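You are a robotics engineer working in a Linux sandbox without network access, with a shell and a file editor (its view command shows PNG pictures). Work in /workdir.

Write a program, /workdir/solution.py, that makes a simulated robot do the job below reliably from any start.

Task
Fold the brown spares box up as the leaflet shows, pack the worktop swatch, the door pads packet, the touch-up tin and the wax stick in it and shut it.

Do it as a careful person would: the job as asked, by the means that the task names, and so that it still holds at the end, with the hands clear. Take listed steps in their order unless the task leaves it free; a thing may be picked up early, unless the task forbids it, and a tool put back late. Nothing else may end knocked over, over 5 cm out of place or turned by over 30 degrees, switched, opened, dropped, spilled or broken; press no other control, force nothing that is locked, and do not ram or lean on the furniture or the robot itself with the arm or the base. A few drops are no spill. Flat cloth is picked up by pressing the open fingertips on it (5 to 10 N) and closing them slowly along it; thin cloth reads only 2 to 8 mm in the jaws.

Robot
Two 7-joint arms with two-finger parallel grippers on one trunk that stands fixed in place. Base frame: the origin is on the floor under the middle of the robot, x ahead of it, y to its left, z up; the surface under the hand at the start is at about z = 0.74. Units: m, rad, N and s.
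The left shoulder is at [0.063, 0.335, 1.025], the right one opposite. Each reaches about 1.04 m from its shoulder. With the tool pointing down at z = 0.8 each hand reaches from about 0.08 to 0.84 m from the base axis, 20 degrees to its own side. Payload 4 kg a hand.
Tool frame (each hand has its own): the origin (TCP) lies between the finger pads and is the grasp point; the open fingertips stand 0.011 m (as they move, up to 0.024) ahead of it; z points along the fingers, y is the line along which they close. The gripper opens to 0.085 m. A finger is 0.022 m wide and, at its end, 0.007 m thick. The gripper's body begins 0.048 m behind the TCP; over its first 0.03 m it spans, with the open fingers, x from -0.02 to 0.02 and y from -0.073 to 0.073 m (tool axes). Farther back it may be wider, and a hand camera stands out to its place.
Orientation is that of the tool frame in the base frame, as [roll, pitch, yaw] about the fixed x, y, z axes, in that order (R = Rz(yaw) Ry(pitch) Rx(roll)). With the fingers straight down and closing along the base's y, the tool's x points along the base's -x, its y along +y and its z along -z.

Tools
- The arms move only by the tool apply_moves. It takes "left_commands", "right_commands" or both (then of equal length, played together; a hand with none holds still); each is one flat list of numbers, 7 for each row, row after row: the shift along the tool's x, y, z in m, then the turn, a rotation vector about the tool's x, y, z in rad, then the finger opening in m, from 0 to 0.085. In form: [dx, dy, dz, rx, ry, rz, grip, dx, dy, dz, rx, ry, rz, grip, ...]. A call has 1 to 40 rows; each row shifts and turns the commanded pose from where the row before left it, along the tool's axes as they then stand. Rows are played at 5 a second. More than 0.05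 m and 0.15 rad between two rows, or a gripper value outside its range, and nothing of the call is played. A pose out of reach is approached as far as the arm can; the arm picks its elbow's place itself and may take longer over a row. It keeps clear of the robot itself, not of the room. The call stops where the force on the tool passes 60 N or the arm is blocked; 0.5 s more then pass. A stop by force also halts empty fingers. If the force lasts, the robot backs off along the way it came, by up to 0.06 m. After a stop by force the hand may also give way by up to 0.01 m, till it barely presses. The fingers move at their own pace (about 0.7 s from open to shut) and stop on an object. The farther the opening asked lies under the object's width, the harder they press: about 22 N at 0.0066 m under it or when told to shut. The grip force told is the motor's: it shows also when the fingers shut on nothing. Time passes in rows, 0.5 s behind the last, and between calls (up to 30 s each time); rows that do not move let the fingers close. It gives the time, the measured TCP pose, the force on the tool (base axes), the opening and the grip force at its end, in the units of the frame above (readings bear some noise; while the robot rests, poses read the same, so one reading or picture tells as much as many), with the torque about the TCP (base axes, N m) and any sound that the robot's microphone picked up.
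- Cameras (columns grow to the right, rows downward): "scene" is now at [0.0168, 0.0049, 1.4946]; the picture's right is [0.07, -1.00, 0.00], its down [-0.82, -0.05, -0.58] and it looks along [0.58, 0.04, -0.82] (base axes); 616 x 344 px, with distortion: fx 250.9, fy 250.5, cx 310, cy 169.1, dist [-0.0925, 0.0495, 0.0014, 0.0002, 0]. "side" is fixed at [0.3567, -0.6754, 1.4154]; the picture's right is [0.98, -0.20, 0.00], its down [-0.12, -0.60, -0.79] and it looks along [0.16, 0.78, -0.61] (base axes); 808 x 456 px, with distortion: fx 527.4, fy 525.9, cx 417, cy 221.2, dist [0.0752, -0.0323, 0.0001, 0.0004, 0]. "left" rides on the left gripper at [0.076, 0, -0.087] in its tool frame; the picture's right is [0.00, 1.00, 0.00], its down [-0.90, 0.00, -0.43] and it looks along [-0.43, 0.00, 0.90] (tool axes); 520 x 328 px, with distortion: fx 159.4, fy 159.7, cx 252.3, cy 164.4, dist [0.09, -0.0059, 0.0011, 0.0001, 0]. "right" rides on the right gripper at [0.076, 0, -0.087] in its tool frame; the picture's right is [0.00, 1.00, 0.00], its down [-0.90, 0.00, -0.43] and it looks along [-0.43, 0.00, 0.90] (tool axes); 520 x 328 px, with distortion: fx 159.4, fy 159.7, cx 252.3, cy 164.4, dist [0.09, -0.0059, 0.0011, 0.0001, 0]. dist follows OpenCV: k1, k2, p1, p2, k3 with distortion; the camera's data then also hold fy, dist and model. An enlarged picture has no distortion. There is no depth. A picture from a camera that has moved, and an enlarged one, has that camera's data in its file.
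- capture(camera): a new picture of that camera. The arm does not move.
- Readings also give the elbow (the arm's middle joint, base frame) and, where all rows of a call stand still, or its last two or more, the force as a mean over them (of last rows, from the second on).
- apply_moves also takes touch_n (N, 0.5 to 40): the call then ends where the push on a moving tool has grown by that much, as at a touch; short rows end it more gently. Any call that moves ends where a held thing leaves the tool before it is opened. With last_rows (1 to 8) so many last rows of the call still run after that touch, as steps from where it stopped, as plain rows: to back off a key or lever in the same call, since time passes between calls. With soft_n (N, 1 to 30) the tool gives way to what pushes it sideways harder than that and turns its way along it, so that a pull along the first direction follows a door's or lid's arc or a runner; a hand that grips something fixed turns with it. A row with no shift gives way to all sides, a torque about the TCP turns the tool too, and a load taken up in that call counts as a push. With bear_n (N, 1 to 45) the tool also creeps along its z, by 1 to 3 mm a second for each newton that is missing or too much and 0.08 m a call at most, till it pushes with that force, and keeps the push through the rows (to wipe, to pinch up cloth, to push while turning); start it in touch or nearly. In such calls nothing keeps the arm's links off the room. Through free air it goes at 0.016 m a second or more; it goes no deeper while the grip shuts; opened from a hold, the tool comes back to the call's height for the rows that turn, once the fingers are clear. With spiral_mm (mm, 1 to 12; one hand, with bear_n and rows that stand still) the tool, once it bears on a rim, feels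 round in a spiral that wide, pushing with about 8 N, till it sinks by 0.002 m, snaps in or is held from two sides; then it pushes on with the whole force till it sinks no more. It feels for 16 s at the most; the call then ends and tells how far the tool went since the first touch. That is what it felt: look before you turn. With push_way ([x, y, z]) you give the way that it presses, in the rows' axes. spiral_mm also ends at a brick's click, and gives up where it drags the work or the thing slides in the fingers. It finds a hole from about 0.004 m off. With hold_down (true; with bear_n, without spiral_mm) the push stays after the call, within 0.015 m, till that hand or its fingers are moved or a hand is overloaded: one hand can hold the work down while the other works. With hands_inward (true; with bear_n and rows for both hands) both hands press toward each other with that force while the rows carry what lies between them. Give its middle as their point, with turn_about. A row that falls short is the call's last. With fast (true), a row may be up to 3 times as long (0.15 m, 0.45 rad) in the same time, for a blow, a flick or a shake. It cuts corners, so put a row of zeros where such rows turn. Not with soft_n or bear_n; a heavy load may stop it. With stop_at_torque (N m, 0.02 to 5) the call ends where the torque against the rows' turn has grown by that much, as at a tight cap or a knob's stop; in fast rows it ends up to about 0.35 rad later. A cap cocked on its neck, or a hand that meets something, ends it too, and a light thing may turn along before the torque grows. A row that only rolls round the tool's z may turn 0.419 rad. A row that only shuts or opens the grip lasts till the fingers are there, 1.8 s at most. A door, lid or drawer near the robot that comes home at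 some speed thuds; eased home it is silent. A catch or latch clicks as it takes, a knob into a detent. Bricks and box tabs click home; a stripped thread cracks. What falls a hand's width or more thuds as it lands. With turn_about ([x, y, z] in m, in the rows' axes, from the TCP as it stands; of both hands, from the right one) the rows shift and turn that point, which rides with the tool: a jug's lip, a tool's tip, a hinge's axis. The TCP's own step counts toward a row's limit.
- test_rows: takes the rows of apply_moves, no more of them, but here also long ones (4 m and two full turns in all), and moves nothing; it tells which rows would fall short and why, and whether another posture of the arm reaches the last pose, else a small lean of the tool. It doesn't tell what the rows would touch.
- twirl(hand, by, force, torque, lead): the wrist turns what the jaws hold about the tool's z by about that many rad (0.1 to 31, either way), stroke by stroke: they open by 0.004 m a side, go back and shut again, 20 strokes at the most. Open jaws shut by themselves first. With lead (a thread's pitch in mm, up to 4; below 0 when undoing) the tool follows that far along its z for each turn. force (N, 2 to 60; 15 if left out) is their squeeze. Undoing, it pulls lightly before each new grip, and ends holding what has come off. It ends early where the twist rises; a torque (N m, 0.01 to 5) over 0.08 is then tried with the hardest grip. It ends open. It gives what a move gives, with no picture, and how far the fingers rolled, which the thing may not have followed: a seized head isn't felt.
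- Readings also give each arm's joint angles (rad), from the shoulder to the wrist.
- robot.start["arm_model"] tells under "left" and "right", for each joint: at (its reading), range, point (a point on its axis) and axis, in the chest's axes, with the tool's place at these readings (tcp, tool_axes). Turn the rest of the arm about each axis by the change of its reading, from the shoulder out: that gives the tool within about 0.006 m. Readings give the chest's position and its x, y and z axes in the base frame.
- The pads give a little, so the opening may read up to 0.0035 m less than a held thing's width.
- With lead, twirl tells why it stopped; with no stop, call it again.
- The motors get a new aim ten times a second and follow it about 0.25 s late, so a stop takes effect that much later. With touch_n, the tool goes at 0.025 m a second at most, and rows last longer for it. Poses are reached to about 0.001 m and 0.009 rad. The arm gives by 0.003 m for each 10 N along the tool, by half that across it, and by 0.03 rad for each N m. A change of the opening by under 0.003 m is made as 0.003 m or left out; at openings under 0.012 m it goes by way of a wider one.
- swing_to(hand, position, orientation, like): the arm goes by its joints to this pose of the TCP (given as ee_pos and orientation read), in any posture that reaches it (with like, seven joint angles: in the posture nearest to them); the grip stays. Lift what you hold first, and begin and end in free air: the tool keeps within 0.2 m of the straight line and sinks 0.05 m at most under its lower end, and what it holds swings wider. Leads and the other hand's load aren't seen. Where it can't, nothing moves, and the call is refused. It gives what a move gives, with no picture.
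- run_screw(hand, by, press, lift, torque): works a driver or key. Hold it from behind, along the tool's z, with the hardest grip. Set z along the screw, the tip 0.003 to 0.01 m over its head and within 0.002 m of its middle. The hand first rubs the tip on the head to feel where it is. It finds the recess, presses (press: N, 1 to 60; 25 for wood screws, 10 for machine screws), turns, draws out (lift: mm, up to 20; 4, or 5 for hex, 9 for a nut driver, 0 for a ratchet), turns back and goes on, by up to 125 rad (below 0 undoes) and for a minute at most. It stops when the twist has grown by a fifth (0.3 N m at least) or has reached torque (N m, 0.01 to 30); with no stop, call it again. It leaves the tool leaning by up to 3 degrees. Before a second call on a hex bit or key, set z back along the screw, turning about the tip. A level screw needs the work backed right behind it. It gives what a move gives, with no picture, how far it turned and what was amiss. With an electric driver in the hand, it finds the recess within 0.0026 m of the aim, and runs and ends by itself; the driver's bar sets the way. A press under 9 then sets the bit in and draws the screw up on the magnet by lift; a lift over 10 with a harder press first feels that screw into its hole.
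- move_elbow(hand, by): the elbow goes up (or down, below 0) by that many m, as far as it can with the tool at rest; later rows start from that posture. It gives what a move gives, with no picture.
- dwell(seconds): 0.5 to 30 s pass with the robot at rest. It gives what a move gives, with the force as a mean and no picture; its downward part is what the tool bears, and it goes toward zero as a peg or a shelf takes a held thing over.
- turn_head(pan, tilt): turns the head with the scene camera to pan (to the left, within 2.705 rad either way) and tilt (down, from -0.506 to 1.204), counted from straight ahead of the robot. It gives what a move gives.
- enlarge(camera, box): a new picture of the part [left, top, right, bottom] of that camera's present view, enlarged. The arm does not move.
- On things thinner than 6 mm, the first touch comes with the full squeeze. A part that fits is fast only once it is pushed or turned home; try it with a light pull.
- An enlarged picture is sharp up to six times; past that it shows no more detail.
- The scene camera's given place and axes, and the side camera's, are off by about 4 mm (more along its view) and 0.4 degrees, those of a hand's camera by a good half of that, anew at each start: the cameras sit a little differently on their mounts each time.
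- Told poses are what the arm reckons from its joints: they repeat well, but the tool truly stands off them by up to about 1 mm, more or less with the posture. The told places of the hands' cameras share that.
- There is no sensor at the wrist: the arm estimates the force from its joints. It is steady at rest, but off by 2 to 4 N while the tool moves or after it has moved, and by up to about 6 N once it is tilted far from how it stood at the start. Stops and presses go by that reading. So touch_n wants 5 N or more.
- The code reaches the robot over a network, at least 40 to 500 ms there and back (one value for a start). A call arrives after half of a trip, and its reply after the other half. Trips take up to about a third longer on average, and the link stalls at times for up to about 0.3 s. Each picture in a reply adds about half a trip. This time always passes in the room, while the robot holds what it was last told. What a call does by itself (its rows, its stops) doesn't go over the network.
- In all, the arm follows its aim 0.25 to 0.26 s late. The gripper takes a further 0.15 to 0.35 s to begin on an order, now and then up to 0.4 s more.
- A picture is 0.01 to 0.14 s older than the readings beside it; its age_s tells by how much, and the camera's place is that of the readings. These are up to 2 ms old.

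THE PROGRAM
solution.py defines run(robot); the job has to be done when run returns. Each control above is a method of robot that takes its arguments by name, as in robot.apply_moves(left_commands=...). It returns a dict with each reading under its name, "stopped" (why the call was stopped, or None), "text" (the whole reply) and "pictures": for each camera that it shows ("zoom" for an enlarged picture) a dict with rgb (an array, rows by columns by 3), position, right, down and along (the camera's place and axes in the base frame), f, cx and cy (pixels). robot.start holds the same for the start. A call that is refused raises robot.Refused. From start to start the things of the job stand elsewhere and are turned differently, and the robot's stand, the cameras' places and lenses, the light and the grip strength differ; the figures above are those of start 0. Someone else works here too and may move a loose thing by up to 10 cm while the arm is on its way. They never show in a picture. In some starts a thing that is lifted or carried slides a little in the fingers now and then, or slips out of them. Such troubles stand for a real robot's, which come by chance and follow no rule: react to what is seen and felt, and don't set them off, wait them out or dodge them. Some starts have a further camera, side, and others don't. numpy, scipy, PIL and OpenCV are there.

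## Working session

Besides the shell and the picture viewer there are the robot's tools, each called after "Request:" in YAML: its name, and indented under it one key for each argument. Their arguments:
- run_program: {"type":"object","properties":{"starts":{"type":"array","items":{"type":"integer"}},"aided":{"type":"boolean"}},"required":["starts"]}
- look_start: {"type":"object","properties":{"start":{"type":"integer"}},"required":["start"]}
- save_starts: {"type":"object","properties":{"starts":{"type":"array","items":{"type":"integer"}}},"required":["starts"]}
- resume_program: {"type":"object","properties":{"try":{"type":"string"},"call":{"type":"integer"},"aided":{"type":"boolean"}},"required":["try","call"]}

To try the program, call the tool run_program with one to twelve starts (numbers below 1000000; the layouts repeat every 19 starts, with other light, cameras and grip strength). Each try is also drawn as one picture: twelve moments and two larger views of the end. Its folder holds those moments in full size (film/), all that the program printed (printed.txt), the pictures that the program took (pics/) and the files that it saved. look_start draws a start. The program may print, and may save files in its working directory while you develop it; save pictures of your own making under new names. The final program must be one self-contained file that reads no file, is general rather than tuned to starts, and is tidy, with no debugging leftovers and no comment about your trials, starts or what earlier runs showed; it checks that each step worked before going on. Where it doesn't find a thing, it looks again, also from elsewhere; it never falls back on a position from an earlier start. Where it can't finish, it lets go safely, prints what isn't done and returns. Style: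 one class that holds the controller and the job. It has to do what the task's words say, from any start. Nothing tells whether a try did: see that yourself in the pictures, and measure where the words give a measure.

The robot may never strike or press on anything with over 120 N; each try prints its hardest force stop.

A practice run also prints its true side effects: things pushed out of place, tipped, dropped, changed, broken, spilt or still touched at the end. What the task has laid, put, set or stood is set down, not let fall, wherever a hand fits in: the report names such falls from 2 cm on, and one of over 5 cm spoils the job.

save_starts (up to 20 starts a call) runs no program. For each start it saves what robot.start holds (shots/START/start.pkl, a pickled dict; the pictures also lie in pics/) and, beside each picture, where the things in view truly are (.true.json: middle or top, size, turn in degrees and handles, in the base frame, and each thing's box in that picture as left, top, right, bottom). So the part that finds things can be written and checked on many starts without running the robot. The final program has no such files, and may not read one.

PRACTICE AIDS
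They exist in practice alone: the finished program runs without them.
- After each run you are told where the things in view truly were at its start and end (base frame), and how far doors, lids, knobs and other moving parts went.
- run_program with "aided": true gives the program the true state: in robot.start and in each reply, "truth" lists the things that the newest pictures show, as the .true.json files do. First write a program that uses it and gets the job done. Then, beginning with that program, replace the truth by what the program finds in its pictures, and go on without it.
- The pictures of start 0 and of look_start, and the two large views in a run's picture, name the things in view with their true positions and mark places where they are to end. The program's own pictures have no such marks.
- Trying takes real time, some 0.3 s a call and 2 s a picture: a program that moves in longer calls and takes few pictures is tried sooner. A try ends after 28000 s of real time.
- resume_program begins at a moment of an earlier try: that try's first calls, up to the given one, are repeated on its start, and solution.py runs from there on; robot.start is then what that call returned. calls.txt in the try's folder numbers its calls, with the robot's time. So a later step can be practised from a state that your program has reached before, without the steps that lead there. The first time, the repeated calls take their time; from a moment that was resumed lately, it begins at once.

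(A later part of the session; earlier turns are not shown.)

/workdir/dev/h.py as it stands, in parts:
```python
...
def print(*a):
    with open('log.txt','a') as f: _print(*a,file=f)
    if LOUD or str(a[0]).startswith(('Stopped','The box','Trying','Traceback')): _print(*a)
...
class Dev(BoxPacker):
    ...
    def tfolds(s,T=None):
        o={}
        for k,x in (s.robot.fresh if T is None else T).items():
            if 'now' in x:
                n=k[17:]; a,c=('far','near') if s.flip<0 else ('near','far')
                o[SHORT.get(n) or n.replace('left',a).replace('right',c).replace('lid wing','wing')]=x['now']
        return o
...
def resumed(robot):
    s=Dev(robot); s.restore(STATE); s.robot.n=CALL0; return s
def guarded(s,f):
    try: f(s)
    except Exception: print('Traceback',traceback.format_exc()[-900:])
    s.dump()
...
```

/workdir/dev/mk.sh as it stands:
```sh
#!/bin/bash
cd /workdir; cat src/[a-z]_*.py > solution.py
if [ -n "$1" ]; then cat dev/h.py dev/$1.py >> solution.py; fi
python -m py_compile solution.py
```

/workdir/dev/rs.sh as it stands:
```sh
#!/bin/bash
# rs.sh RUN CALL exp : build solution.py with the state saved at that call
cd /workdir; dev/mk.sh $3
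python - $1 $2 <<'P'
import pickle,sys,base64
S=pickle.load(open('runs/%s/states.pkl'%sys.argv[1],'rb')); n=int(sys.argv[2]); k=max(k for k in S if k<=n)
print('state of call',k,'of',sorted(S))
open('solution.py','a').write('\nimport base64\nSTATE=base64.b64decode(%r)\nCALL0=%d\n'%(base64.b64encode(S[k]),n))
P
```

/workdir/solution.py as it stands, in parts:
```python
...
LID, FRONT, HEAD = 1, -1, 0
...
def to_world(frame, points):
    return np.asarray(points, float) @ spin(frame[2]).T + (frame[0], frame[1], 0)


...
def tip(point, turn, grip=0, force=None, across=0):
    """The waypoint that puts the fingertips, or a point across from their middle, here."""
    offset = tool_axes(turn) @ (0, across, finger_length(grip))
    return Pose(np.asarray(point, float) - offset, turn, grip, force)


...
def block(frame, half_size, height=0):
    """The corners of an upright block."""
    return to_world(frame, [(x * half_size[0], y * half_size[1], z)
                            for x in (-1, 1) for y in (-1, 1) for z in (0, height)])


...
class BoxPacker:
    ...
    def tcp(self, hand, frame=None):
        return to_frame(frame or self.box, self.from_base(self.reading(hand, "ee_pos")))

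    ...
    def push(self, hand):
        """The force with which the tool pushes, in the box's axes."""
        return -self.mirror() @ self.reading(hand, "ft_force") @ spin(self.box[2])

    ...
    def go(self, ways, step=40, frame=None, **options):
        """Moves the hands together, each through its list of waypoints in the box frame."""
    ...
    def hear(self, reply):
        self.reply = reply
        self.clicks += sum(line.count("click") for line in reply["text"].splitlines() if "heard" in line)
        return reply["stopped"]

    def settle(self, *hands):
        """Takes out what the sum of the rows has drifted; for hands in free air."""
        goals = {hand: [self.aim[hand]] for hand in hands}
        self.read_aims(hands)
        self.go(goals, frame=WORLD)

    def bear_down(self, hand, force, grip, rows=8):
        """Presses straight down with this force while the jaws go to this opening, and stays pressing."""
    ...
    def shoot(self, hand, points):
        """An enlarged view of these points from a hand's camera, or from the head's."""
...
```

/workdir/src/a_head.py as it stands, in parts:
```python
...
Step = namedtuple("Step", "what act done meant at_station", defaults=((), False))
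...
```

Request:
run_program:
  starts: [2000,2001,2002,2003,2004,2005]

```text
start 2000: the program ran to its end; ended at 855 s after 450 calls; force stops 0; side effects: none; picture: runs/082_start2000/film.png
truly, at the start (base frame, m): brown spares box middle [0.558, 0.143, 0.741], turned 179.0 degrees; worktop swatch middle [0.623, 0.393, 0.75], turned -23.0 degrees; brown spares box inside top [0.558, 0.141, 0.743], turned 179.0 degrees; door pads packet middle [0.562, -0.321, 0.75], turned -94.0 degrees; touch-up tin middle [0.514, 0.419, 0.753], turned 58.0 degrees; wax stick middle [0.583, 0.515, 0.749], turned -176.0 degrees; brown spares box right lid wing middle [0.444, -0.081, 0.741], turned to 0.0 degrees (shut 90.0, open 0.0); brown spares box right back ear middle [0.436, 0.034, 0.741], turned to 0.0 degrees (shut 90.0, open 0.0); brown spares box lid middle [0.552, -0.08, 0.741], turned to 0.0 degrees (shut 90.0, open 0.0); brown spares box back wall middle [0.555, 0.029, 0.741], turned to -0.0 degrees (shut 90.0, open 0.0); brown spares box lid flap middle [0.549, -0.185, 0.741], turned to 0.0 degrees (shut 90.0, open 0.0); brown spares box left lid wing middle [0.66, -0.087, 0.741], turned to 0.0 degrees (shut 90.0, open 0.0); brown spares box right side middle [0.439, 0.146, 0.741], turned to 0.0 degrees (shut 90.0, open 0.0); brown spares box left back ear middle [0.674, 0.027, 0.741], turned to 0.0 degrees (shut 90.0, open 0.0); brown spares box inner wall middle [0.562, 0.318, 0.741], turned to -0.0 degrees (shut 90.0, open 0.0); brown spares box wall top middle [0.562, 0.288, 0.741], turned to -0.0 degrees (shut 90.0, open 0.0)
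truly, at the end (base frame, m): brown spares box middle [0.464, 0.064, 0.741], turned 180.0 degrees; worktop swatch middle [0.435, 0.094, 0.753], turned 90.0 degrees; brown spares box inside top [0.464, 0.063, 0.743], turned 180.0 degrees; door pads packet middle [0.492, 0.029, 0.753], turned -90.0 degrees; touch-up tin middle [0.429, 0.028, 0.756], turned 85.0 degrees; wax stick middle [0.502, 0.095, 0.752], turned 180.0 degrees; brown spares box wall top middle [0.464, 0.148, 0.797], turned to 85.5 degrees (shut 90.0, open 0.0); brown spares box front wall middle [0.464, 0.151, 0.769], turned to 89.5 degrees (shut 90.0, open 0.0); brown spares box right front ear middle [0.402, 0.148, 0.769], turned to 89.6 degrees (shut 90.0, open 0.0); brown spares box inner wall middle [0.464, 0.144, 0.77], turned to 93.8 degrees (shut 90.0, open 0.0); brown spares box lid flap middle [0.464, 0.141, 0.767], turned to 87.9 degrees (shut 90.0, open 0.0); brown spares box left front ear middle [0.526, 0.148, 0.769], turned to 89.6 degrees (shut 90.0, open 0.0); brown spares box lid middle [0.464, 0.059, 0.793], turned to 92.3 degrees (shut 90.0, open 0.0); brown spares box right lid wing middle [0.379, 0.062, 0.772], turned to 95.8 degrees (shut 90.0, open 0.0); brown spares box right side middle [0.372, 0.065, 0.769], turned to 89.5 degrees (shut 90.0, open 0.0); brown spares box left lid wing middle [0.548, 0.062, 0.772], turned to 98.0 degrees (shut 90.0, open 0.0)
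truly, parts that move: brown spares box right lid wing turns from 90 (shut) to 0 (open) degrees: 0 at the start, 0 to 167.1 on the way, 95.8 at the end; brown spares box right back ear turns from 90 (shut) to 0 (open) degrees: 0 at the start, -39.8 to 159.5 on the way, 89.6 at the end; brown spares box lid turns from 90 (shut) to 0 (open) degrees: 0 at the start, -0.2 to 92.3 on the way, 92.3 at the end; brown spares box back wall turns from 90 (shut) to 0 (open) degrees: -0 at the start, -0.1 to 90.5 on the way, 90 at the end; brown spares box lid flap turns from 90 (shut) to 0 (open) degrees: 0 at the start, 0 to 103.7 on the way, 87.9 at the end; brown spares box left lid wing turns from 90 (shut) to 0 (open) degrees: 0 at the start, 0 to 171.1 on the way, 98 at the end; brown spares box right side turns from 90 (shut) to 0 (open) degrees: 0 at the start, 0 to 149.8 on the way, 89.5 at the end; brown spares box left back ear turns from 90 (shut) to 0 (open) degrees: 0 at the start, -42.3 to 161.7 on the way, 89.6 at the end
The box is folded, packed and shut.

start 2001: the program ran to its end; ended at 882 s after 491 calls; force stops 0; side effects: none; picture: runs/082_start2001/film.png
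truly, at the start (base frame, m): brown spares box middle [0.538, 0.122, 0.741], turned 177.0 degrees; worktop swatch middle [0.539, 0.422, 0.75], turned 93.0 degrees; brown spares box inside top [0.537, 0.12, 0.743], turned 177.0 degrees; door pads packet middle [0.436, -0.293, 0.75], turned 134.0 degrees; touch-up tin middle [0.791, 0.324, 0.753], turned -152.0 degrees; wax stick middle [0.404, 0.338, 0.749], turned 158.0 degrees; brown spares box right back ear middle [0.412, 0.017, 0.741], turned to 0.0 degrees (shut 90.0, open 0.0); brown spares box right lid wing middle [0.416, -0.098, 0.741], turned to 0.0 degrees (shut 90.0, open 0.0); brown spares box right side middle [0.419, 0.129, 0.741], turned to 0.0 degrees (shut 90.0, open 0.0); brown spares box back wall middle [0.531, 0.008, 0.741], turned to -0.0 degrees (shut 90.0, open 0.0); brown spares box lid middle [0.524, -0.101, 0.741], turned to 0.0 degrees (shut 90.0, open 0.0); brown spares box inner wall middle [0.548, 0.297, 0.741], turned to -0.0 degrees (shut 90.0, open 0.0); brown spares box wall top middle [0.546, 0.267, 0.741], turned to -0.0 degrees (shut 90.0, open 0.0); brown spares box right front ear middle [0.426, 0.241, 0.741], turned to -0.0 degrees (shut 90.0, open 0.0); brown spares box lid flap middle [0.518, -0.205, 0.741], turned to 0.0 degrees (shut 90.0, open 0.0); brown spares box front wall middle [0.544, 0.236, 0.741], turned to -0.0 degrees (shut 90.0, open 0.0)
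truly, at the end (base frame, m): brown spares box middle [0.465, 0.064, 0.741], turned 180.0 degrees; worktop swatch middle [0.437, 0.094, 0.753], turned 90.0 degrees; brown spares box inside top [0.465, 0.062, 0.743], turned 180.0 degrees; door pads packet middle [0.492, 0.027, 0.753], turned 90.0 degrees; touch-up tin middle [0.431, 0.028, 0.756], turned -123.0 degrees; wax stick middle [0.504, 0.093, 0.752], turned 180.0 degrees; brown spares box wall top middle [0.466, 0.147, 0.797], turned to 85.2 degrees (shut 90.0, open 0.0); brown spares box front wall middle [0.466, 0.15, 0.769], turned to 89.5 degrees (shut 90.0, open 0.0); brown spares box right front ear middle [0.403, 0.147, 0.769], turned to 89.6 degrees (shut 90.0, open 0.0); brown spares box inner wall middle [0.466, 0.143, 0.77], turned to 94.0 degrees (shut 90.0, open 0.0); brown spares box lid flap middle [0.465, 0.14, 0.767], turned to 87.9 degrees (shut 90.0, open 0.0); brown spares box left front ear middle [0.528, 0.147, 0.769], turned to 89.6 degrees (shut 90.0, open 0.0); brown spares box lid middle [0.465, 0.059, 0.793], turned to 92.3 degrees (shut 90.0, open 0.0); brown spares box right lid wing middle [0.38, 0.062, 0.772], turned to 96.1 degrees (shut 90.0, open 0.0); brown spares box right side middle [0.373, 0.064, 0.769], turned to 89.5 degrees (shut 90.0, open 0.0); brown spares box left lid wing middle [0.549, 0.061, 0.772], turned to 97.6 degrees (shut 90.0, open 0.0)
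truly, parts that move: brown spares box right back ear turns from 90 (shut) to 0 (open) degrees: 0 at the start, -37.3 to 161.7 on the way, 89.6 at the end; brown spares box right lid wing turns from 90 (shut) to 0 (open) degrees: 0 at the start, 0 to 167.7 on the way, 96.1 at the end; brown spares box right side turns from 90 (shut) to 0 (open) degrees: 0 at the start, -0.1 to 149.2 on the way, 89.5 at the end; brown spares box back wall turns from 90 (shut) to 0 (open) degrees: -0 at the start, -0.1 to 90.5 on the way, 90 at the end; brown spares box lid turns from 90 (shut) to 0 (open) degrees: 0 at the start, 0 to 92.3 on the way, 92.3 at the end; brown spares box inner wall turns from 90 (shut) to 0 (open) degrees: -0 at the start, -0 to 124.9 on the way, 94 at the end; brown spares box wall top turns from 90 (shut) to 0 (open) degrees: -0 at the start, -0 to 89 on the way, 85.2 at the end; brown spares box right front ear turns from 90 (shut) to 0 (open) degrees: -0 at the start, -37.4 to 161.4 on the way, 89.6 at the end
The box is folded, packed and shut.

start 2002: the program ran to its end; ended at 961 s after 507 calls; force stops 0; side effects: none; picture: runs/082_start2002/film.png
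truly, at the start (base frame, m): brown spares box middle [0.552, 0.017, 0.741], turned 154.0 degrees; worktop swatch middle [0.72, 0.349, 0.75], turned -79.0 degrees; brown spares box inside top [0.551, 0.015, 0.743], turned 154.0 degrees; door pads packet middle [0.598, -0.31, 0.75], turned 44.0 degrees; touch-up tin middle [0.514, 0.268, 0.753], turned 5.0 degrees; wax stick middle [0.789, 0.141, 0.749], turned 139.0 degrees; brown spares box right front ear middle [0.496, 0.171, 0.741], turned to -0.0 degrees (shut 90.0, open 0.0); brown spares box inner wall middle [0.63, 0.174, 0.741], turned to -0.0 degrees (shut 90.0, open 0.0); brown spares box wall top middle [0.617, 0.147, 0.741], turned to -0.0 degrees (shut 90.0, open 0.0); brown spares box front wall middle [0.603, 0.119, 0.741], turned to -0.0 degrees (shut 90.0, open 0.0); brown spares box right side middle [0.446, 0.07, 0.741], turned to -0.0 degrees (shut 90.0, open 0.0); brown spares box back wall middle [0.501, -0.085, 0.741], turned to -0.0 degrees (shut 90.0, open 0.0); brown spares box lid middle [0.453, -0.183, 0.741], turned to -0.0 degrees (shut 90.0, open 0.0); brown spares box right back ear middle [0.396, -0.031, 0.741], turned to 0.0 degrees (shut 90.0, open 0.0); brown spares box right lid wing middle [0.354, -0.138, 0.741], turned to 0.0 degrees (shut 90.0, open 0.0); brown spares box left lid wing middle [0.548, -0.234, 0.741], turned to 0.0 degrees (shut 90.0, open 0.0)
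truly, at the end (base frame, m): brown spares box middle [0.517, 0.062, 0.741], turned -180.0 degrees; worktop swatch middle [0.489, 0.093, 0.753], turned 90.0 degrees; brown spares box inside top [0.517, 0.061, 0.743], turned -180.0 degrees; door pads packet middle [0.546, 0.029, 0.753], turned -90.0 degrees; touch-up tin middle [0.482, 0.026, 0.756], turned 26.0 degrees; wax stick middle [0.556, 0.092, 0.752], turned -180.0 degrees; brown spares box wall top middle [0.517, 0.146, 0.797], turned to 86.8 degrees (shut 90.0, open 0.0); brown spares box front wall middle [0.516, 0.149, 0.769], turned to 89.5 degrees (shut 90.0, open 0.0); brown spares box right front ear middle [0.454, 0.146, 0.769], turned to 89.6 degrees (shut 90.0, open 0.0); brown spares box inner wall middle [0.517, 0.142, 0.77], turned to 92.5 degrees (shut 90.0, open 0.0); brown spares box lid flap middle [0.517, 0.139, 0.767], turned to 87.8 degrees (shut 90.0, open 0.0); brown spares box left front ear middle [0.579, 0.146, 0.769], turned to 89.6 degrees (shut 90.0, open 0.0); brown spares box lid middle [0.517, 0.057, 0.793], turned to 92.3 degrees (shut 90.0, open 0.0); brown spares box right lid wing middle [0.432, 0.06, 0.772], turned to 95.6 degrees (shut 90.0, open 0.0); brown spares box right side middle [0.425, 0.062, 0.769], turned to 89.5 degrees (shut 90.0, open 0.0); brown spares box left lid wing middle [0.601, 0.06, 0.772], turned to 98.1 degrees (shut 90.0, open 0.0)
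truly, parts that move: brown spares box right front ear turns from 90 (shut) to 0 (open) degrees: -0 at the start, -42.5 to 163.7 on the way, 89.6 at the end; brown spares box inner wall turns from 90 (shut) to 0 (open) degrees: -0 at the start, -0 to 124.6 on the way, 92.5 at the end; brown spares box wall top turns from 90 (shut) to 0 (open) degrees: -0 at the start, -0 to 88.2 on the way, 86.8 at the end; brown spares box front wall turns from 90 (shut) to 0 (open) degrees: -0 at the start, -0 to 90.9 on the way, 89.5 at the end; brown spares box right side turns from 90 (shut) to 0 (open) degrees: -0 at the start, -0 to 150.4 on the way, 89.5 at the end; brown spares box back wall turns from 90 (shut) to 0 (open) degrees: -0 at the start, -0.1 to 90.5 on the way, 90 at the end; brown spares box lid turns from 90 (shut) to 0 (open) degrees: -0 at the start, -0.4 to 92.3 on the way, 92.3 at the end; brown spares box right back ear turns from 90 (shut) to 0 (open) degrees: 0 at the start, -42.4 to 161.9 on the way, 89.6 at the end
The box is folded, packed and shut.

start 2003: the program ran to its end; ended at 889 s after 512 calls; force stops 0; side effects: none; picture: runs/082_start2003/film.png
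truly, at the start (base frame, m): brown spares box middle [0.547, -0.063, 0.741], turned 171.0 degrees; worktop swatch middle [0.557, 0.339, 0.75], turned 145.0 degrees; brown spares box inside top [0.547, -0.065, 0.743], turned 171.0 degrees; door pads packet middle [0.526, -0.529, 0.75], turned 80.0 degrees; touch-up tin middle [0.463, 0.201, 0.753], turned -89.0 degrees; wax stick middle [0.756, 0.289, 0.749], turned -133.0 degrees; brown spares box back wall middle [0.53, -0.176, 0.741], turned to -0.0 degrees (shut 90.0, open 0.0); brown spares box right back ear middle [0.412, -0.157, 0.741], turned to 0.0 degrees (shut 90.0, open 0.0); brown spares box lid middle [0.513, -0.284, 0.741], turned to 0.0 degrees (shut 90.0, open 0.0); brown spares box left back ear middle [0.648, -0.193, 0.741], turned to 0.0 degrees (shut 90.0, open 0.0); brown spares box right lid wing middle [0.405, -0.271, 0.741], turned to 0.0 degrees (shut 90.0, open 0.0); brown spares box right side middle [0.429, -0.045, 0.741], turned to 0.0 degrees (shut 90.0, open 0.0); brown spares box left lid wing middle [0.62, -0.304, 0.741], turned to 0.0 degrees (shut 90.0, open 0.0); brown spares box left side middle [0.665, -0.081, 0.741], turned to 0.0 degrees (shut 90.0, open 0.0); brown spares box lid flap middle [0.497, -0.387, 0.741], turned to 0.0 degrees (shut 90.0, open 0.0); brown spares box right front ear middle [0.446, 0.066, 0.741], turned to -0.0 degrees (shut 90.0, open 0.0)
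truly, at the end (base frame, m): brown spares box middle [0.463, 0.061, 0.741], turned -179.0 degrees; worktop swatch middle [0.435, 0.09, 0.753], turned -89.0 degrees; brown spares box inside top [0.463, 0.059, 0.743], turned -179.0 degrees; door pads packet middle [0.492, 0.025, 0.753], turned 91.0 degrees; touch-up tin middle [0.429, 0.024, 0.756], turned -62.0 degrees; wax stick middle [0.502, 0.092, 0.752], turned -179.0 degrees; brown spares box wall top middle [0.462, 0.144, 0.797], turned to 84.0 degrees (shut 90.0, open 0.0); brown spares box front wall middle [0.462, 0.147, 0.769], turned to 89.5 degrees (shut 90.0, open 0.0); brown spares box right front ear middle [0.4, 0.143, 0.769], turned to 89.6 degrees (shut 90.0, open 0.0); brown spares box inner wall middle [0.462, 0.14, 0.77], turned to 95.2 degrees (shut 90.0, open 0.0); brown spares box lid flap middle [0.462, 0.137, 0.767], turned to 87.8 degrees (shut 90.0, open 0.0); brown spares box left front ear middle [0.524, 0.145, 0.769], turned to 89.6 degrees (shut 90.0, open 0.0); brown spares box lid middle [0.463, 0.056, 0.793], turned to 92.3 degrees (shut 90.0, open 0.0); brown spares box right lid wing middle [0.378, 0.057, 0.772], turned to 95.0 degrees (shut 90.0, open 0.0); brown spares box right side middle [0.371, 0.06, 0.769], turned to 89.5 degrees (shut 90.0, open 0.0); brown spares box left lid wing middle [0.547, 0.059, 0.772], turned to 98.0 degrees (shut 90.0, open 0.0)
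truly, parts that move: brown spares box back wall turns from 90 (shut) to 0 (open) degrees: -0 at the start, -0.4 to 90.5 on the way, 90 at the end; brown spares box right back ear turns from 90 (shut) to 0 (open) degrees: 0 at the start, -39.7 to 162.5 on the way, 89.6 at the end; brown spares box lid turns from 90 (shut) to 0 (open) degrees: 0 at the start, -0.1 to 92.3 on the way, 92.3 at the end; brown spares box left back ear turns from 90 (shut) to 0 (open) degrees: 0 at the start, -41.7 to 159.6 on the way, 89.6 at the end; brown spares box right lid wing turns from 90 (shut) to 0 (open) degrees: 0 at the start, 0 to 166 on the way, 95 at the end; brown spares box right side turns from 90 (shut) to 0 (open) degrees: 0 at the start, -0.1 to 149.8 on the way, 89.5 at the end; brown spares box left lid wing turns from 90 (shut) to 0 (open) degrees: 0 at the start, 0 to 171.6 on the way, 98 at the end; brown spares box left side turns from 90 (shut) to 0 (open) degrees: 0 at the start, 0 to 150.4 on the way, 88.9 at the end
Trying to fold the far side up: the fingers slipped off the card's edge.
The box is folded, packed and shut.

start 2004: the program ran to its end; ended at 836 s after 475 calls; force stops 0; side effects: none; picture: runs/082_start2004/film.png
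truly, at the start (base frame, m): brown spares box middle [0.515, 0.031, 0.741], turned 179.0 degrees; worktop swatch middle [0.485, 0.404, 0.75], turned 103.0 degrees; brown spares box inside top [0.514, 0.029, 0.743], turned 179.0 degrees; door pads packet middle [0.656, -0.354, 0.75], turned -139.0 degrees; touch-up tin middle [0.686, 0.33, 0.753], turned -95.0 degrees; wax stick middle [0.787, 0.246, 0.749], turned 10.0 degrees; brown spares box right back ear middle [0.393, -0.079, 0.741], turned to 0.0 degrees (shut 90.0, open 0.0); brown spares box back wall middle [0.512, -0.083, 0.741], turned to -0.0 degrees (shut 90.0, open 0.0); brown spares box right lid wing middle [0.4, -0.193, 0.741], turned to 0.0 degrees (shut 90.0, open 0.0); brown spares box lid middle [0.509, -0.192, 0.741], turned to 0.0 degrees (shut 90.0, open 0.0); brown spares box inner wall middle [0.519, 0.206, 0.741], turned to -0.0 degrees (shut 90.0, open 0.0); brown spares box right side middle [0.395, 0.034, 0.741], turned to 0.0 degrees (shut 90.0, open 0.0); brown spares box wall top middle [0.518, 0.176, 0.741], turned to -0.0 degrees (shut 90.0, open 0.0); brown spares box lid flap middle [0.506, -0.297, 0.741], turned to 0.0 degrees (shut 90.0, open 0.0); brown spares box left lid wing middle [0.617, -0.199, 0.741], turned to 0.0 degrees (shut 90.0, open 0.0); brown spares box left back ear middle [0.631, -0.085, 0.741], turned to 0.0 degrees (shut 90.0, open 0.0)
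truly, at the end (base frame, m): brown spares box middle [0.46, 0.06, 0.741], turned -180.0 degrees; worktop swatch middle [0.433, 0.089, 0.753], turned -89.0 degrees; brown spares box inside top [0.46, 0.059, 0.743], turned -180.0 degrees; door pads packet middle [0.49, 0.025, 0.753], turned 90.0 degrees; touch-up tin middle [0.428, 0.022, 0.756], turned -62.0 degrees; wax stick middle [0.5, 0.089, 0.752], turned 1.0 degrees; brown spares box wall top middle [0.46, 0.144, 0.797], turned to 79.9 degrees (shut 90.0, open 0.0); brown spares box front wall middle [0.46, 0.147, 0.769], turned to 89.6 degrees (shut 90.0, open 0.0); brown spares box inner wall middle [0.46, 0.14, 0.771], turned to 99.2 degrees (shut 90.0, open 0.0); brown spares box right front ear middle [0.397, 0.143, 0.769], turned to 89.6 degrees (shut 90.0, open 0.0); brown spares box lid flap middle [0.46, 0.136, 0.767], turned to 87.8 degrees (shut 90.0, open 0.0); brown spares box left front ear middle [0.522, 0.144, 0.769], turned to 89.6 degrees (shut 90.0, open 0.0); brown spares box lid middle [0.46, 0.055, 0.793], turned to 92.4 degrees (shut 90.0, open 0.0); brown spares box right lid wing middle [0.375, 0.057, 0.772], turned to 96.0 degrees (shut 90.0, open 0.0); brown spares box right side middle [0.368, 0.06, 0.769], turned to 89.5 degrees (shut 90.0, open 0.0); brown spares box left lid wing middle [0.544, 0.058, 0.772], turned to 97.8 degrees (shut 90.0, open 0.0)
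truly, parts that move: brown spares box right back ear turns from 90 (shut) to 0 (open) degrees: 0 at the start, -37.5 to 157.4 on the way, 89.6 at the end; brown spares box back wall turns from 90 (shut) to 0 (open) degrees: -0 at the start, -0.1 to 90.5 on the way, 89.9 at the end; brown spares box right lid wing turns from 90 (shut) to 0 (open) degrees: 0 at the start, -0.1 to 167.9 on the way, 96 at the end; brown spares box lid turns from 90 (shut) to 0 (open) degrees: 0 at the start, -0.1 to 92.4 on the way, 92.4 at the end; brown spares box inner wall turns from 90 (shut) to 0 (open) degrees: -0 at the start, -0 to 125.6 on the way, 99.2 at the end; brown spares box right side turns from 90 (shut) to 0 (open) degrees: 0 at the start, -0.1 to 149.2 on the way, 89.5 at the end; brown spares box wall top turns from 90 (shut) to 0 (open) degrees: -0 at the start, -0 to 86.5 on the way, 79.9 at the end; brown spares box lid flap turns from 90 (shut) to 0 (open) degrees: 0 at the start, 0 to 103 on the way, 87.8 at the end
The box is folded, packed and shut.

start 2005: the program ran to its end; ended at 840 s after 483 calls; force stops 0; side effects: none; picture: runs/082_start2005/film.png
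truly, at the start (base frame, m): brown spares box middle [0.525, 0.056, 0.741], turned 179.0 degrees; worktop swatch middle [0.807, 0.258, 0.75], turned -91.0 degrees; brown spares box inside top [0.525, 0.055, 0.743], turned 179.0 degrees; door pads packet middle [0.513, -0.407, 0.75], turned 58.0 degrees; touch-up tin middle [0.704, 0.335, 0.753], turned 13.0 degrees; wax stick middle [0.674, 0.462, 0.749], turned 27.0 degrees; brown spares box right back ear middle [0.403, -0.053, 0.741], turned to 0.0 degrees (shut 90.0, open 0.0); brown spares box back wall middle [0.522, -0.058, 0.741], turned to -0.0 degrees (shut 90.0, open 0.0); brown spares box right lid wing middle [0.411, -0.168, 0.741], turned to 0.0 degrees (shut 90.0, open 0.0); brown spares box lid middle [0.52, -0.167, 0.741], turned to 0.0 degrees (shut 90.0, open 0.0); brown spares box inner wall middle [0.529, 0.232, 0.741], turned to -0.0 degrees (shut 90.0, open 0.0); brown spares box wall top middle [0.528, 0.201, 0.741], turned to -0.0 degrees (shut 90.0, open 0.0); brown spares box right front ear middle [0.409, 0.172, 0.741], turned to -0.0 degrees (shut 90.0, open 0.0); brown spares box right side middle [0.406, 0.059, 0.741], turned to -0.0 degrees (shut 90.0, open 0.0); brown spares box front wall middle [0.528, 0.171, 0.741], turned to -0.0 degrees (shut 90.0, open 0.0); brown spares box lid flap middle [0.517, -0.271, 0.741], turned to 0.0 degrees (shut 90.0, open 0.0)
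truly, at the end (base frame, m): brown spares box middle [0.515, 0.063, 0.741], turned 180.0 degrees; worktop swatch middle [0.487, 0.091, 0.753], turned -90.0 degrees; brown spares box inside top [0.515, 0.061, 0.743], turned 180.0 degrees; door pads packet middle [0.544, 0.027, 0.753], turned -90.0 degrees; touch-up tin middle [0.482, 0.026, 0.756], turned 26.0 degrees; wax stick middle [0.555, 0.092, 0.752], turned -1.0 degrees; brown spares box wall top middle [0.515, 0.146, 0.797], turned to 85.4 degrees (shut 90.0, open 0.0); brown spares box front wall middle [0.515, 0.149, 0.769], turned to 89.5 degrees (shut 90.0, open 0.0); brown spares box right front ear middle [0.453, 0.146, 0.769], turned to 89.6 degrees (shut 90.0, open 0.0); brown spares box inner wall middle [0.515, 0.142, 0.77], turned to 93.8 degrees (shut 90.0, open 0.0); brown spares box lid flap middle [0.515, 0.139, 0.767], turned to 87.9 degrees (shut 90.0, open 0.0); brown spares box left front ear middle [0.577, 0.146, 0.769], turned to 89.6 degrees (shut 90.0, open 0.0); brown spares box lid middle [0.515, 0.058, 0.793], turned to 92.3 degrees (shut 90.0, open 0.0); brown spares box right lid wing middle [0.43, 0.06, 0.772], turned to 95.3 degrees (shut 90.0, open 0.0); brown spares box right side middle [0.423, 0.063, 0.769], turned to 89.5 degrees (shut 90.0, open 0.0); brown spares box left lid wing middle [0.598, 0.06, 0.772], turned to 98.6 degrees (shut 90.0, open 0.0)
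truly, parts that move: brown spares box right back ear turns from 90 (shut) to 0 (open) degrees: 0 at the start, -42.2 to 161.2 on the way, 89.6 at the end; brown spares box back wall turns from 90 (shut) to 0 (open) degrees: -0 at the start, -0.1 to 90.5 on the way, 90 at the end; brown spares box right lid wing turns from 90 (shut) to 0 (open) degrees: 0 at the start, 0 to 166.5 on the way, 95.3 at the end; brown spares box lid turns from 90 (shut) to 0 (open) degrees: 0 at the start, -0.4 to 92.3 on the way, 92.3 at the end; brown spares box inner wall turns from 90 (shut) to 0 (open) degrees: -0 at the start, -0 to 124.4 on the way, 93.8 at the end; brown spares box wall top turns from 90 (shut) to 0 (open) degrees: -0 at the start, -0 to 86.4 on the way, 85.4 at the end; brown spares box right front ear turns from 90 (shut) to 0 (open) degrees: -0 at the start, -42.2 to 160.1 on the way, 89.6 at the end; brown spares box right side turns from 90 (shut) to 0 (open) degrees: -0 at the start, -0.1 to 150.4 on the way, 89.5 at the end
The box is folded, packed and shut.
```

```bash
cd /workdir; cp solution.py dev/solution_082.py; cp -r src dev/src_082
cat > dev/x13.py <<'E'
LOUD=1
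def job(s):
    def pk(t):
        s.robot.fresh={}; s.shoot(HEAD,block((*to_world(s.box,(0,-60,0))[:2],0),(100,70),70)); f=s.tfolds()
        print(t,s.tcp(FRONT).round(),s.push(FRONT).round(),[f.get(k) for k in('front','top','inner')])
    def on(x,z,force=0,y=-80):
        return tip((x,y,z),(0,0,0),0,(0,0,-force))
    pk('start')
    for x,y,t in ((0,-80,1),(0,-79,20),(-50,-79,3),(50,-79,3)):
        s.go({FRONT:[on(x,110,0,y),on(x,64,0,y)]}); s.settle(FRONT)
        s.go({FRONT:[on(x,58,0,y),on(x,58,30,y)]},5); s.bear_down(FRONT,45,0); s.hear(s.robot.dwell(seconds=t)); pk('press')
        s.go({FRONT:[on(x,60,0,y),on(x,110,0,y)]},8); pk('  free')
def run(robot): guarded(resumed(robot),job)
E
dev/rs.sh 075_start1916 201 x13
```

```text
state of call 201 of [24, 34, 52, 77, 101, 113, 125, 137, 149, 201, 225, 249, 272, 289, 319, 347, 375, 405, 428]
```

Request:
resume_program:
  try: "runs/075_start1916"
  call: 201
  aided: true

```text
start 1916: the program ran to its end; ended at 446 s after 33 calls; force stops 0; side effects: none; picture: runs/083_start1916/film.png
truly, at the start (base frame, m): brown spares box middle [0.543, 0.092, 0.741], turned -159.0 degrees; worktop swatch middle [0.57, 0.36, 0.75], turned 15.0 degrees; brown spares box inside top [0.543, 0.09, 0.743], turned -159.0 degrees; door pads packet middle [0.644, -0.406, 0.75], turned 126.0 degrees; touch-up tin middle [0.453, 0.357, 0.753], turned 178.0 degrees; wax stick middle [0.585, 0.482, 0.749], turned -127.0 degrees; brown spares box right side middle [0.431, 0.049, 0.741], turned to 0.0 degrees (shut 90.0, open 0.0); brown spares box right back ear middle [0.472, -0.056, 0.741], turned to 0.0 degrees (shut 90.0, open 0.0); brown spares box right front ear middle [0.391, 0.154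, 0.741], turned to -0.0 degrees (shut 90.0, open 0.0); brown spares box right lid wing middle [0.522, -0.159, 0.741], turned to 0.0 degrees (shut 90.0, open 0.0); brown spares box inner wall middle [0.48, 0.256, 0.741], turned to -0.0 degrees (shut 90.0, open 0.0); brown spares box back wall middle [0.583, -0.015, 0.741], turned to -0.0 degrees (shut 90.0, open 0.0); brown spares box wall top middle [0.491, 0.227, 0.741], turned to -0.0 degrees (shut 90.0, open 0.0); brown spares box left front ear middle [0.613, 0.239, 0.741], turned to -0.0 degrees (shut 90.0, open 0.0); brown spares box front wall middle [0.502, 0.198, 0.741], turned to -0.0 degrees (shut 90.0, open 0.0); brown spares box lid middle [0.622, -0.117, 0.741], turned to 0.0 degrees (shut 90.0, open 0.0)
truly, at the end (base frame, m): brown spares box middle [0.463, 0.063, 0.742], turned -180.0 degrees; worktop swatch middle [0.57, 0.36, 0.75], turned 15.0 degrees; brown spares box inside top [0.463, 0.062, 0.743], turned -180.0 degrees; door pads packet middle [0.644, -0.406, 0.75], turned 126.0 degrees; touch-up tin middle [0.453, 0.357, 0.753], turned 178.0 degrees; wax stick middle [0.585, 0.482, 0.749], turned -127.0 degrees; brown spares box wall top middle [0.463, 0.147, 0.796], turned to 93.6 degrees (shut 90.0, open 0.0); brown spares box left front ear middle [0.525, 0.147, 0.769], turned to 89.6 degrees (shut 90.0, open 0.0); brown spares box inner wall middle [0.463, 0.143, 0.769], turned to 85.6 degrees (shut 90.0, open 0.0); brown spares box front wall middle [0.463, 0.15, 0.769], turned to 89.5 degrees (shut 90.0, open 0.0); brown spares box left side middle [0.555, 0.064, 0.769], turned to 89.8 degrees (shut 90.0, open 0.0); brown spares box right front ear middle [0.401, 0.147, 0.769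], turned to 89.6 degrees (shut 90.0, open 0.0); brown spares box right side middle [0.371, 0.063, 0.769], turned to 89.8 degrees (shut 90.0, open 0.0); brown spares box left back ear middle [0.526, -0.025, 0.769], turned to 80.4 degrees (shut 90.0, open 0.0); brown spares box right back ear middle [0.4, -0.024, 0.769], turned to 81.2 degrees (shut 90.0, open 0.0); brown spares box lid flap middle [0.463, -0.264, 0.742], turned to 0.0 degrees (shut 90.0, open 0.0)
truly, parts that move: brown spares box right side turns from 90 (shut) to 0 (open) degrees: 0 at the start, 0 to 150.6 on the way, 89.8 at the end; brown spares box right back ear turns from 90 (shut) to 0 (open) degrees: 0 at the start, -42.9 to 159.8 on the way, 81.2 at the end; brown spares box right front ear turns from 90 (shut) to 0 (open) degrees: -0 at the start, -43 to 159.6 on the way, 89.6 at the end; brown spares box right lid wing turns from 90 (shut) to 0 (open) degrees: 0 at the start, 0 to 0.1 on the way, 0.1 at the end; brown spares box inner wall turns from 90 (shut) to 0 (open) degrees: -0 at the start, -0 to 124.7 on the way, 85.6 at the end; brown spares box back wall turns from 90 (shut) to 0 (open) degrees: -0 at the start, -0.2 to 0.1 on the way, -0 at the end; brown spares box wall top turns from 90 (shut) to 0 (open) degrees: -0 at the start, -0 to 94.9 on the way, 93.6 at the end; brown spares box left front ear turns from 90 (shut) to 0 (open) degrees: -0 at the start, -41.9 to 161.3 on the way, 89.6 at the end
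start [ -45. -184.  213.] [-0. -1.  0.] [89.5, 87.2, 92.0]
press [ -0. -79.  81.] [  4.  -2. -45.] [90.4, 94.1, 86.3]
  free [  4. -79. 135.] [ 1. -0. -0.] [89.5, 92.7, 86.6]
press [ -1. -79.  80.] [  4.   0. -46.] [90.3, 94.4, 86.0]
  free [  4. -78. 136.] [-0. -0. -0.] [89.5, 93.1, 86.2]
press [-50. -79.  79.] [  2.  -0. -44.] [89.6, 94.9, 85.6]
  free [-46. -79. 134.] [-0. -1.  0.] [89.5, 93.6, 85.6]
press [ 50. -79.  79.] [  3.   1. -46.] [89.7, 94.9, 85.6]
  free [ 54. -77. 135.] [-0.  0. -0.] [89.5, 93.6, 85.6]
```

```bash
cd /workdir; python - <<'P'
import glob
def edit(pat, pairs):
    p=glob.glob('src/'+pat)[0]; s=open(p).read()
    for a,b in pairs:
        assert s.count(a)==1,(a,s.count(a)); s=s.replace(a,b)
    open(p,'w').write(s)
edit('e_*',[('''    def fold_wing(self, side):
''','''    def seat_tabs(self):
        """The tabs click before they are fully down: the fingertips press the wall's top level."""
        def on_top(z, force=0):
            return tip((0, -80, z), (0, 0, 0), 0, (0, 0, -force))

        self.go({FRONT: [on_top(110), on_top(64)]})
        self.settle(FRONT)
        self.go({FRONT: [on_top(58), on_top(58, 28)]}, 5)
        self.bear_down(FRONT, 40, 0)
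        self.seated = self.push(FRONT)[2] < -30 and abs(self.tcp(FRONT)[2] - on_top(57).tcp[2]) < 4
        self.go({FRONT: [on_top(60), on_top(80)]}, 8)

    def fold_wing(self, side):
''')])
edit('b_*',[("        self.latched = False\n","        self.latched = False\n        self.seated = False\n")])
edit('f_*',[('''                   lambda: self.latched)
''','''                   lambda: self.latched)
        yield Step("press the tabs home", self.seat_tabs, lambda: self.seated)
''')])
P
dev/mk.sh
```

```text
(no output)
```

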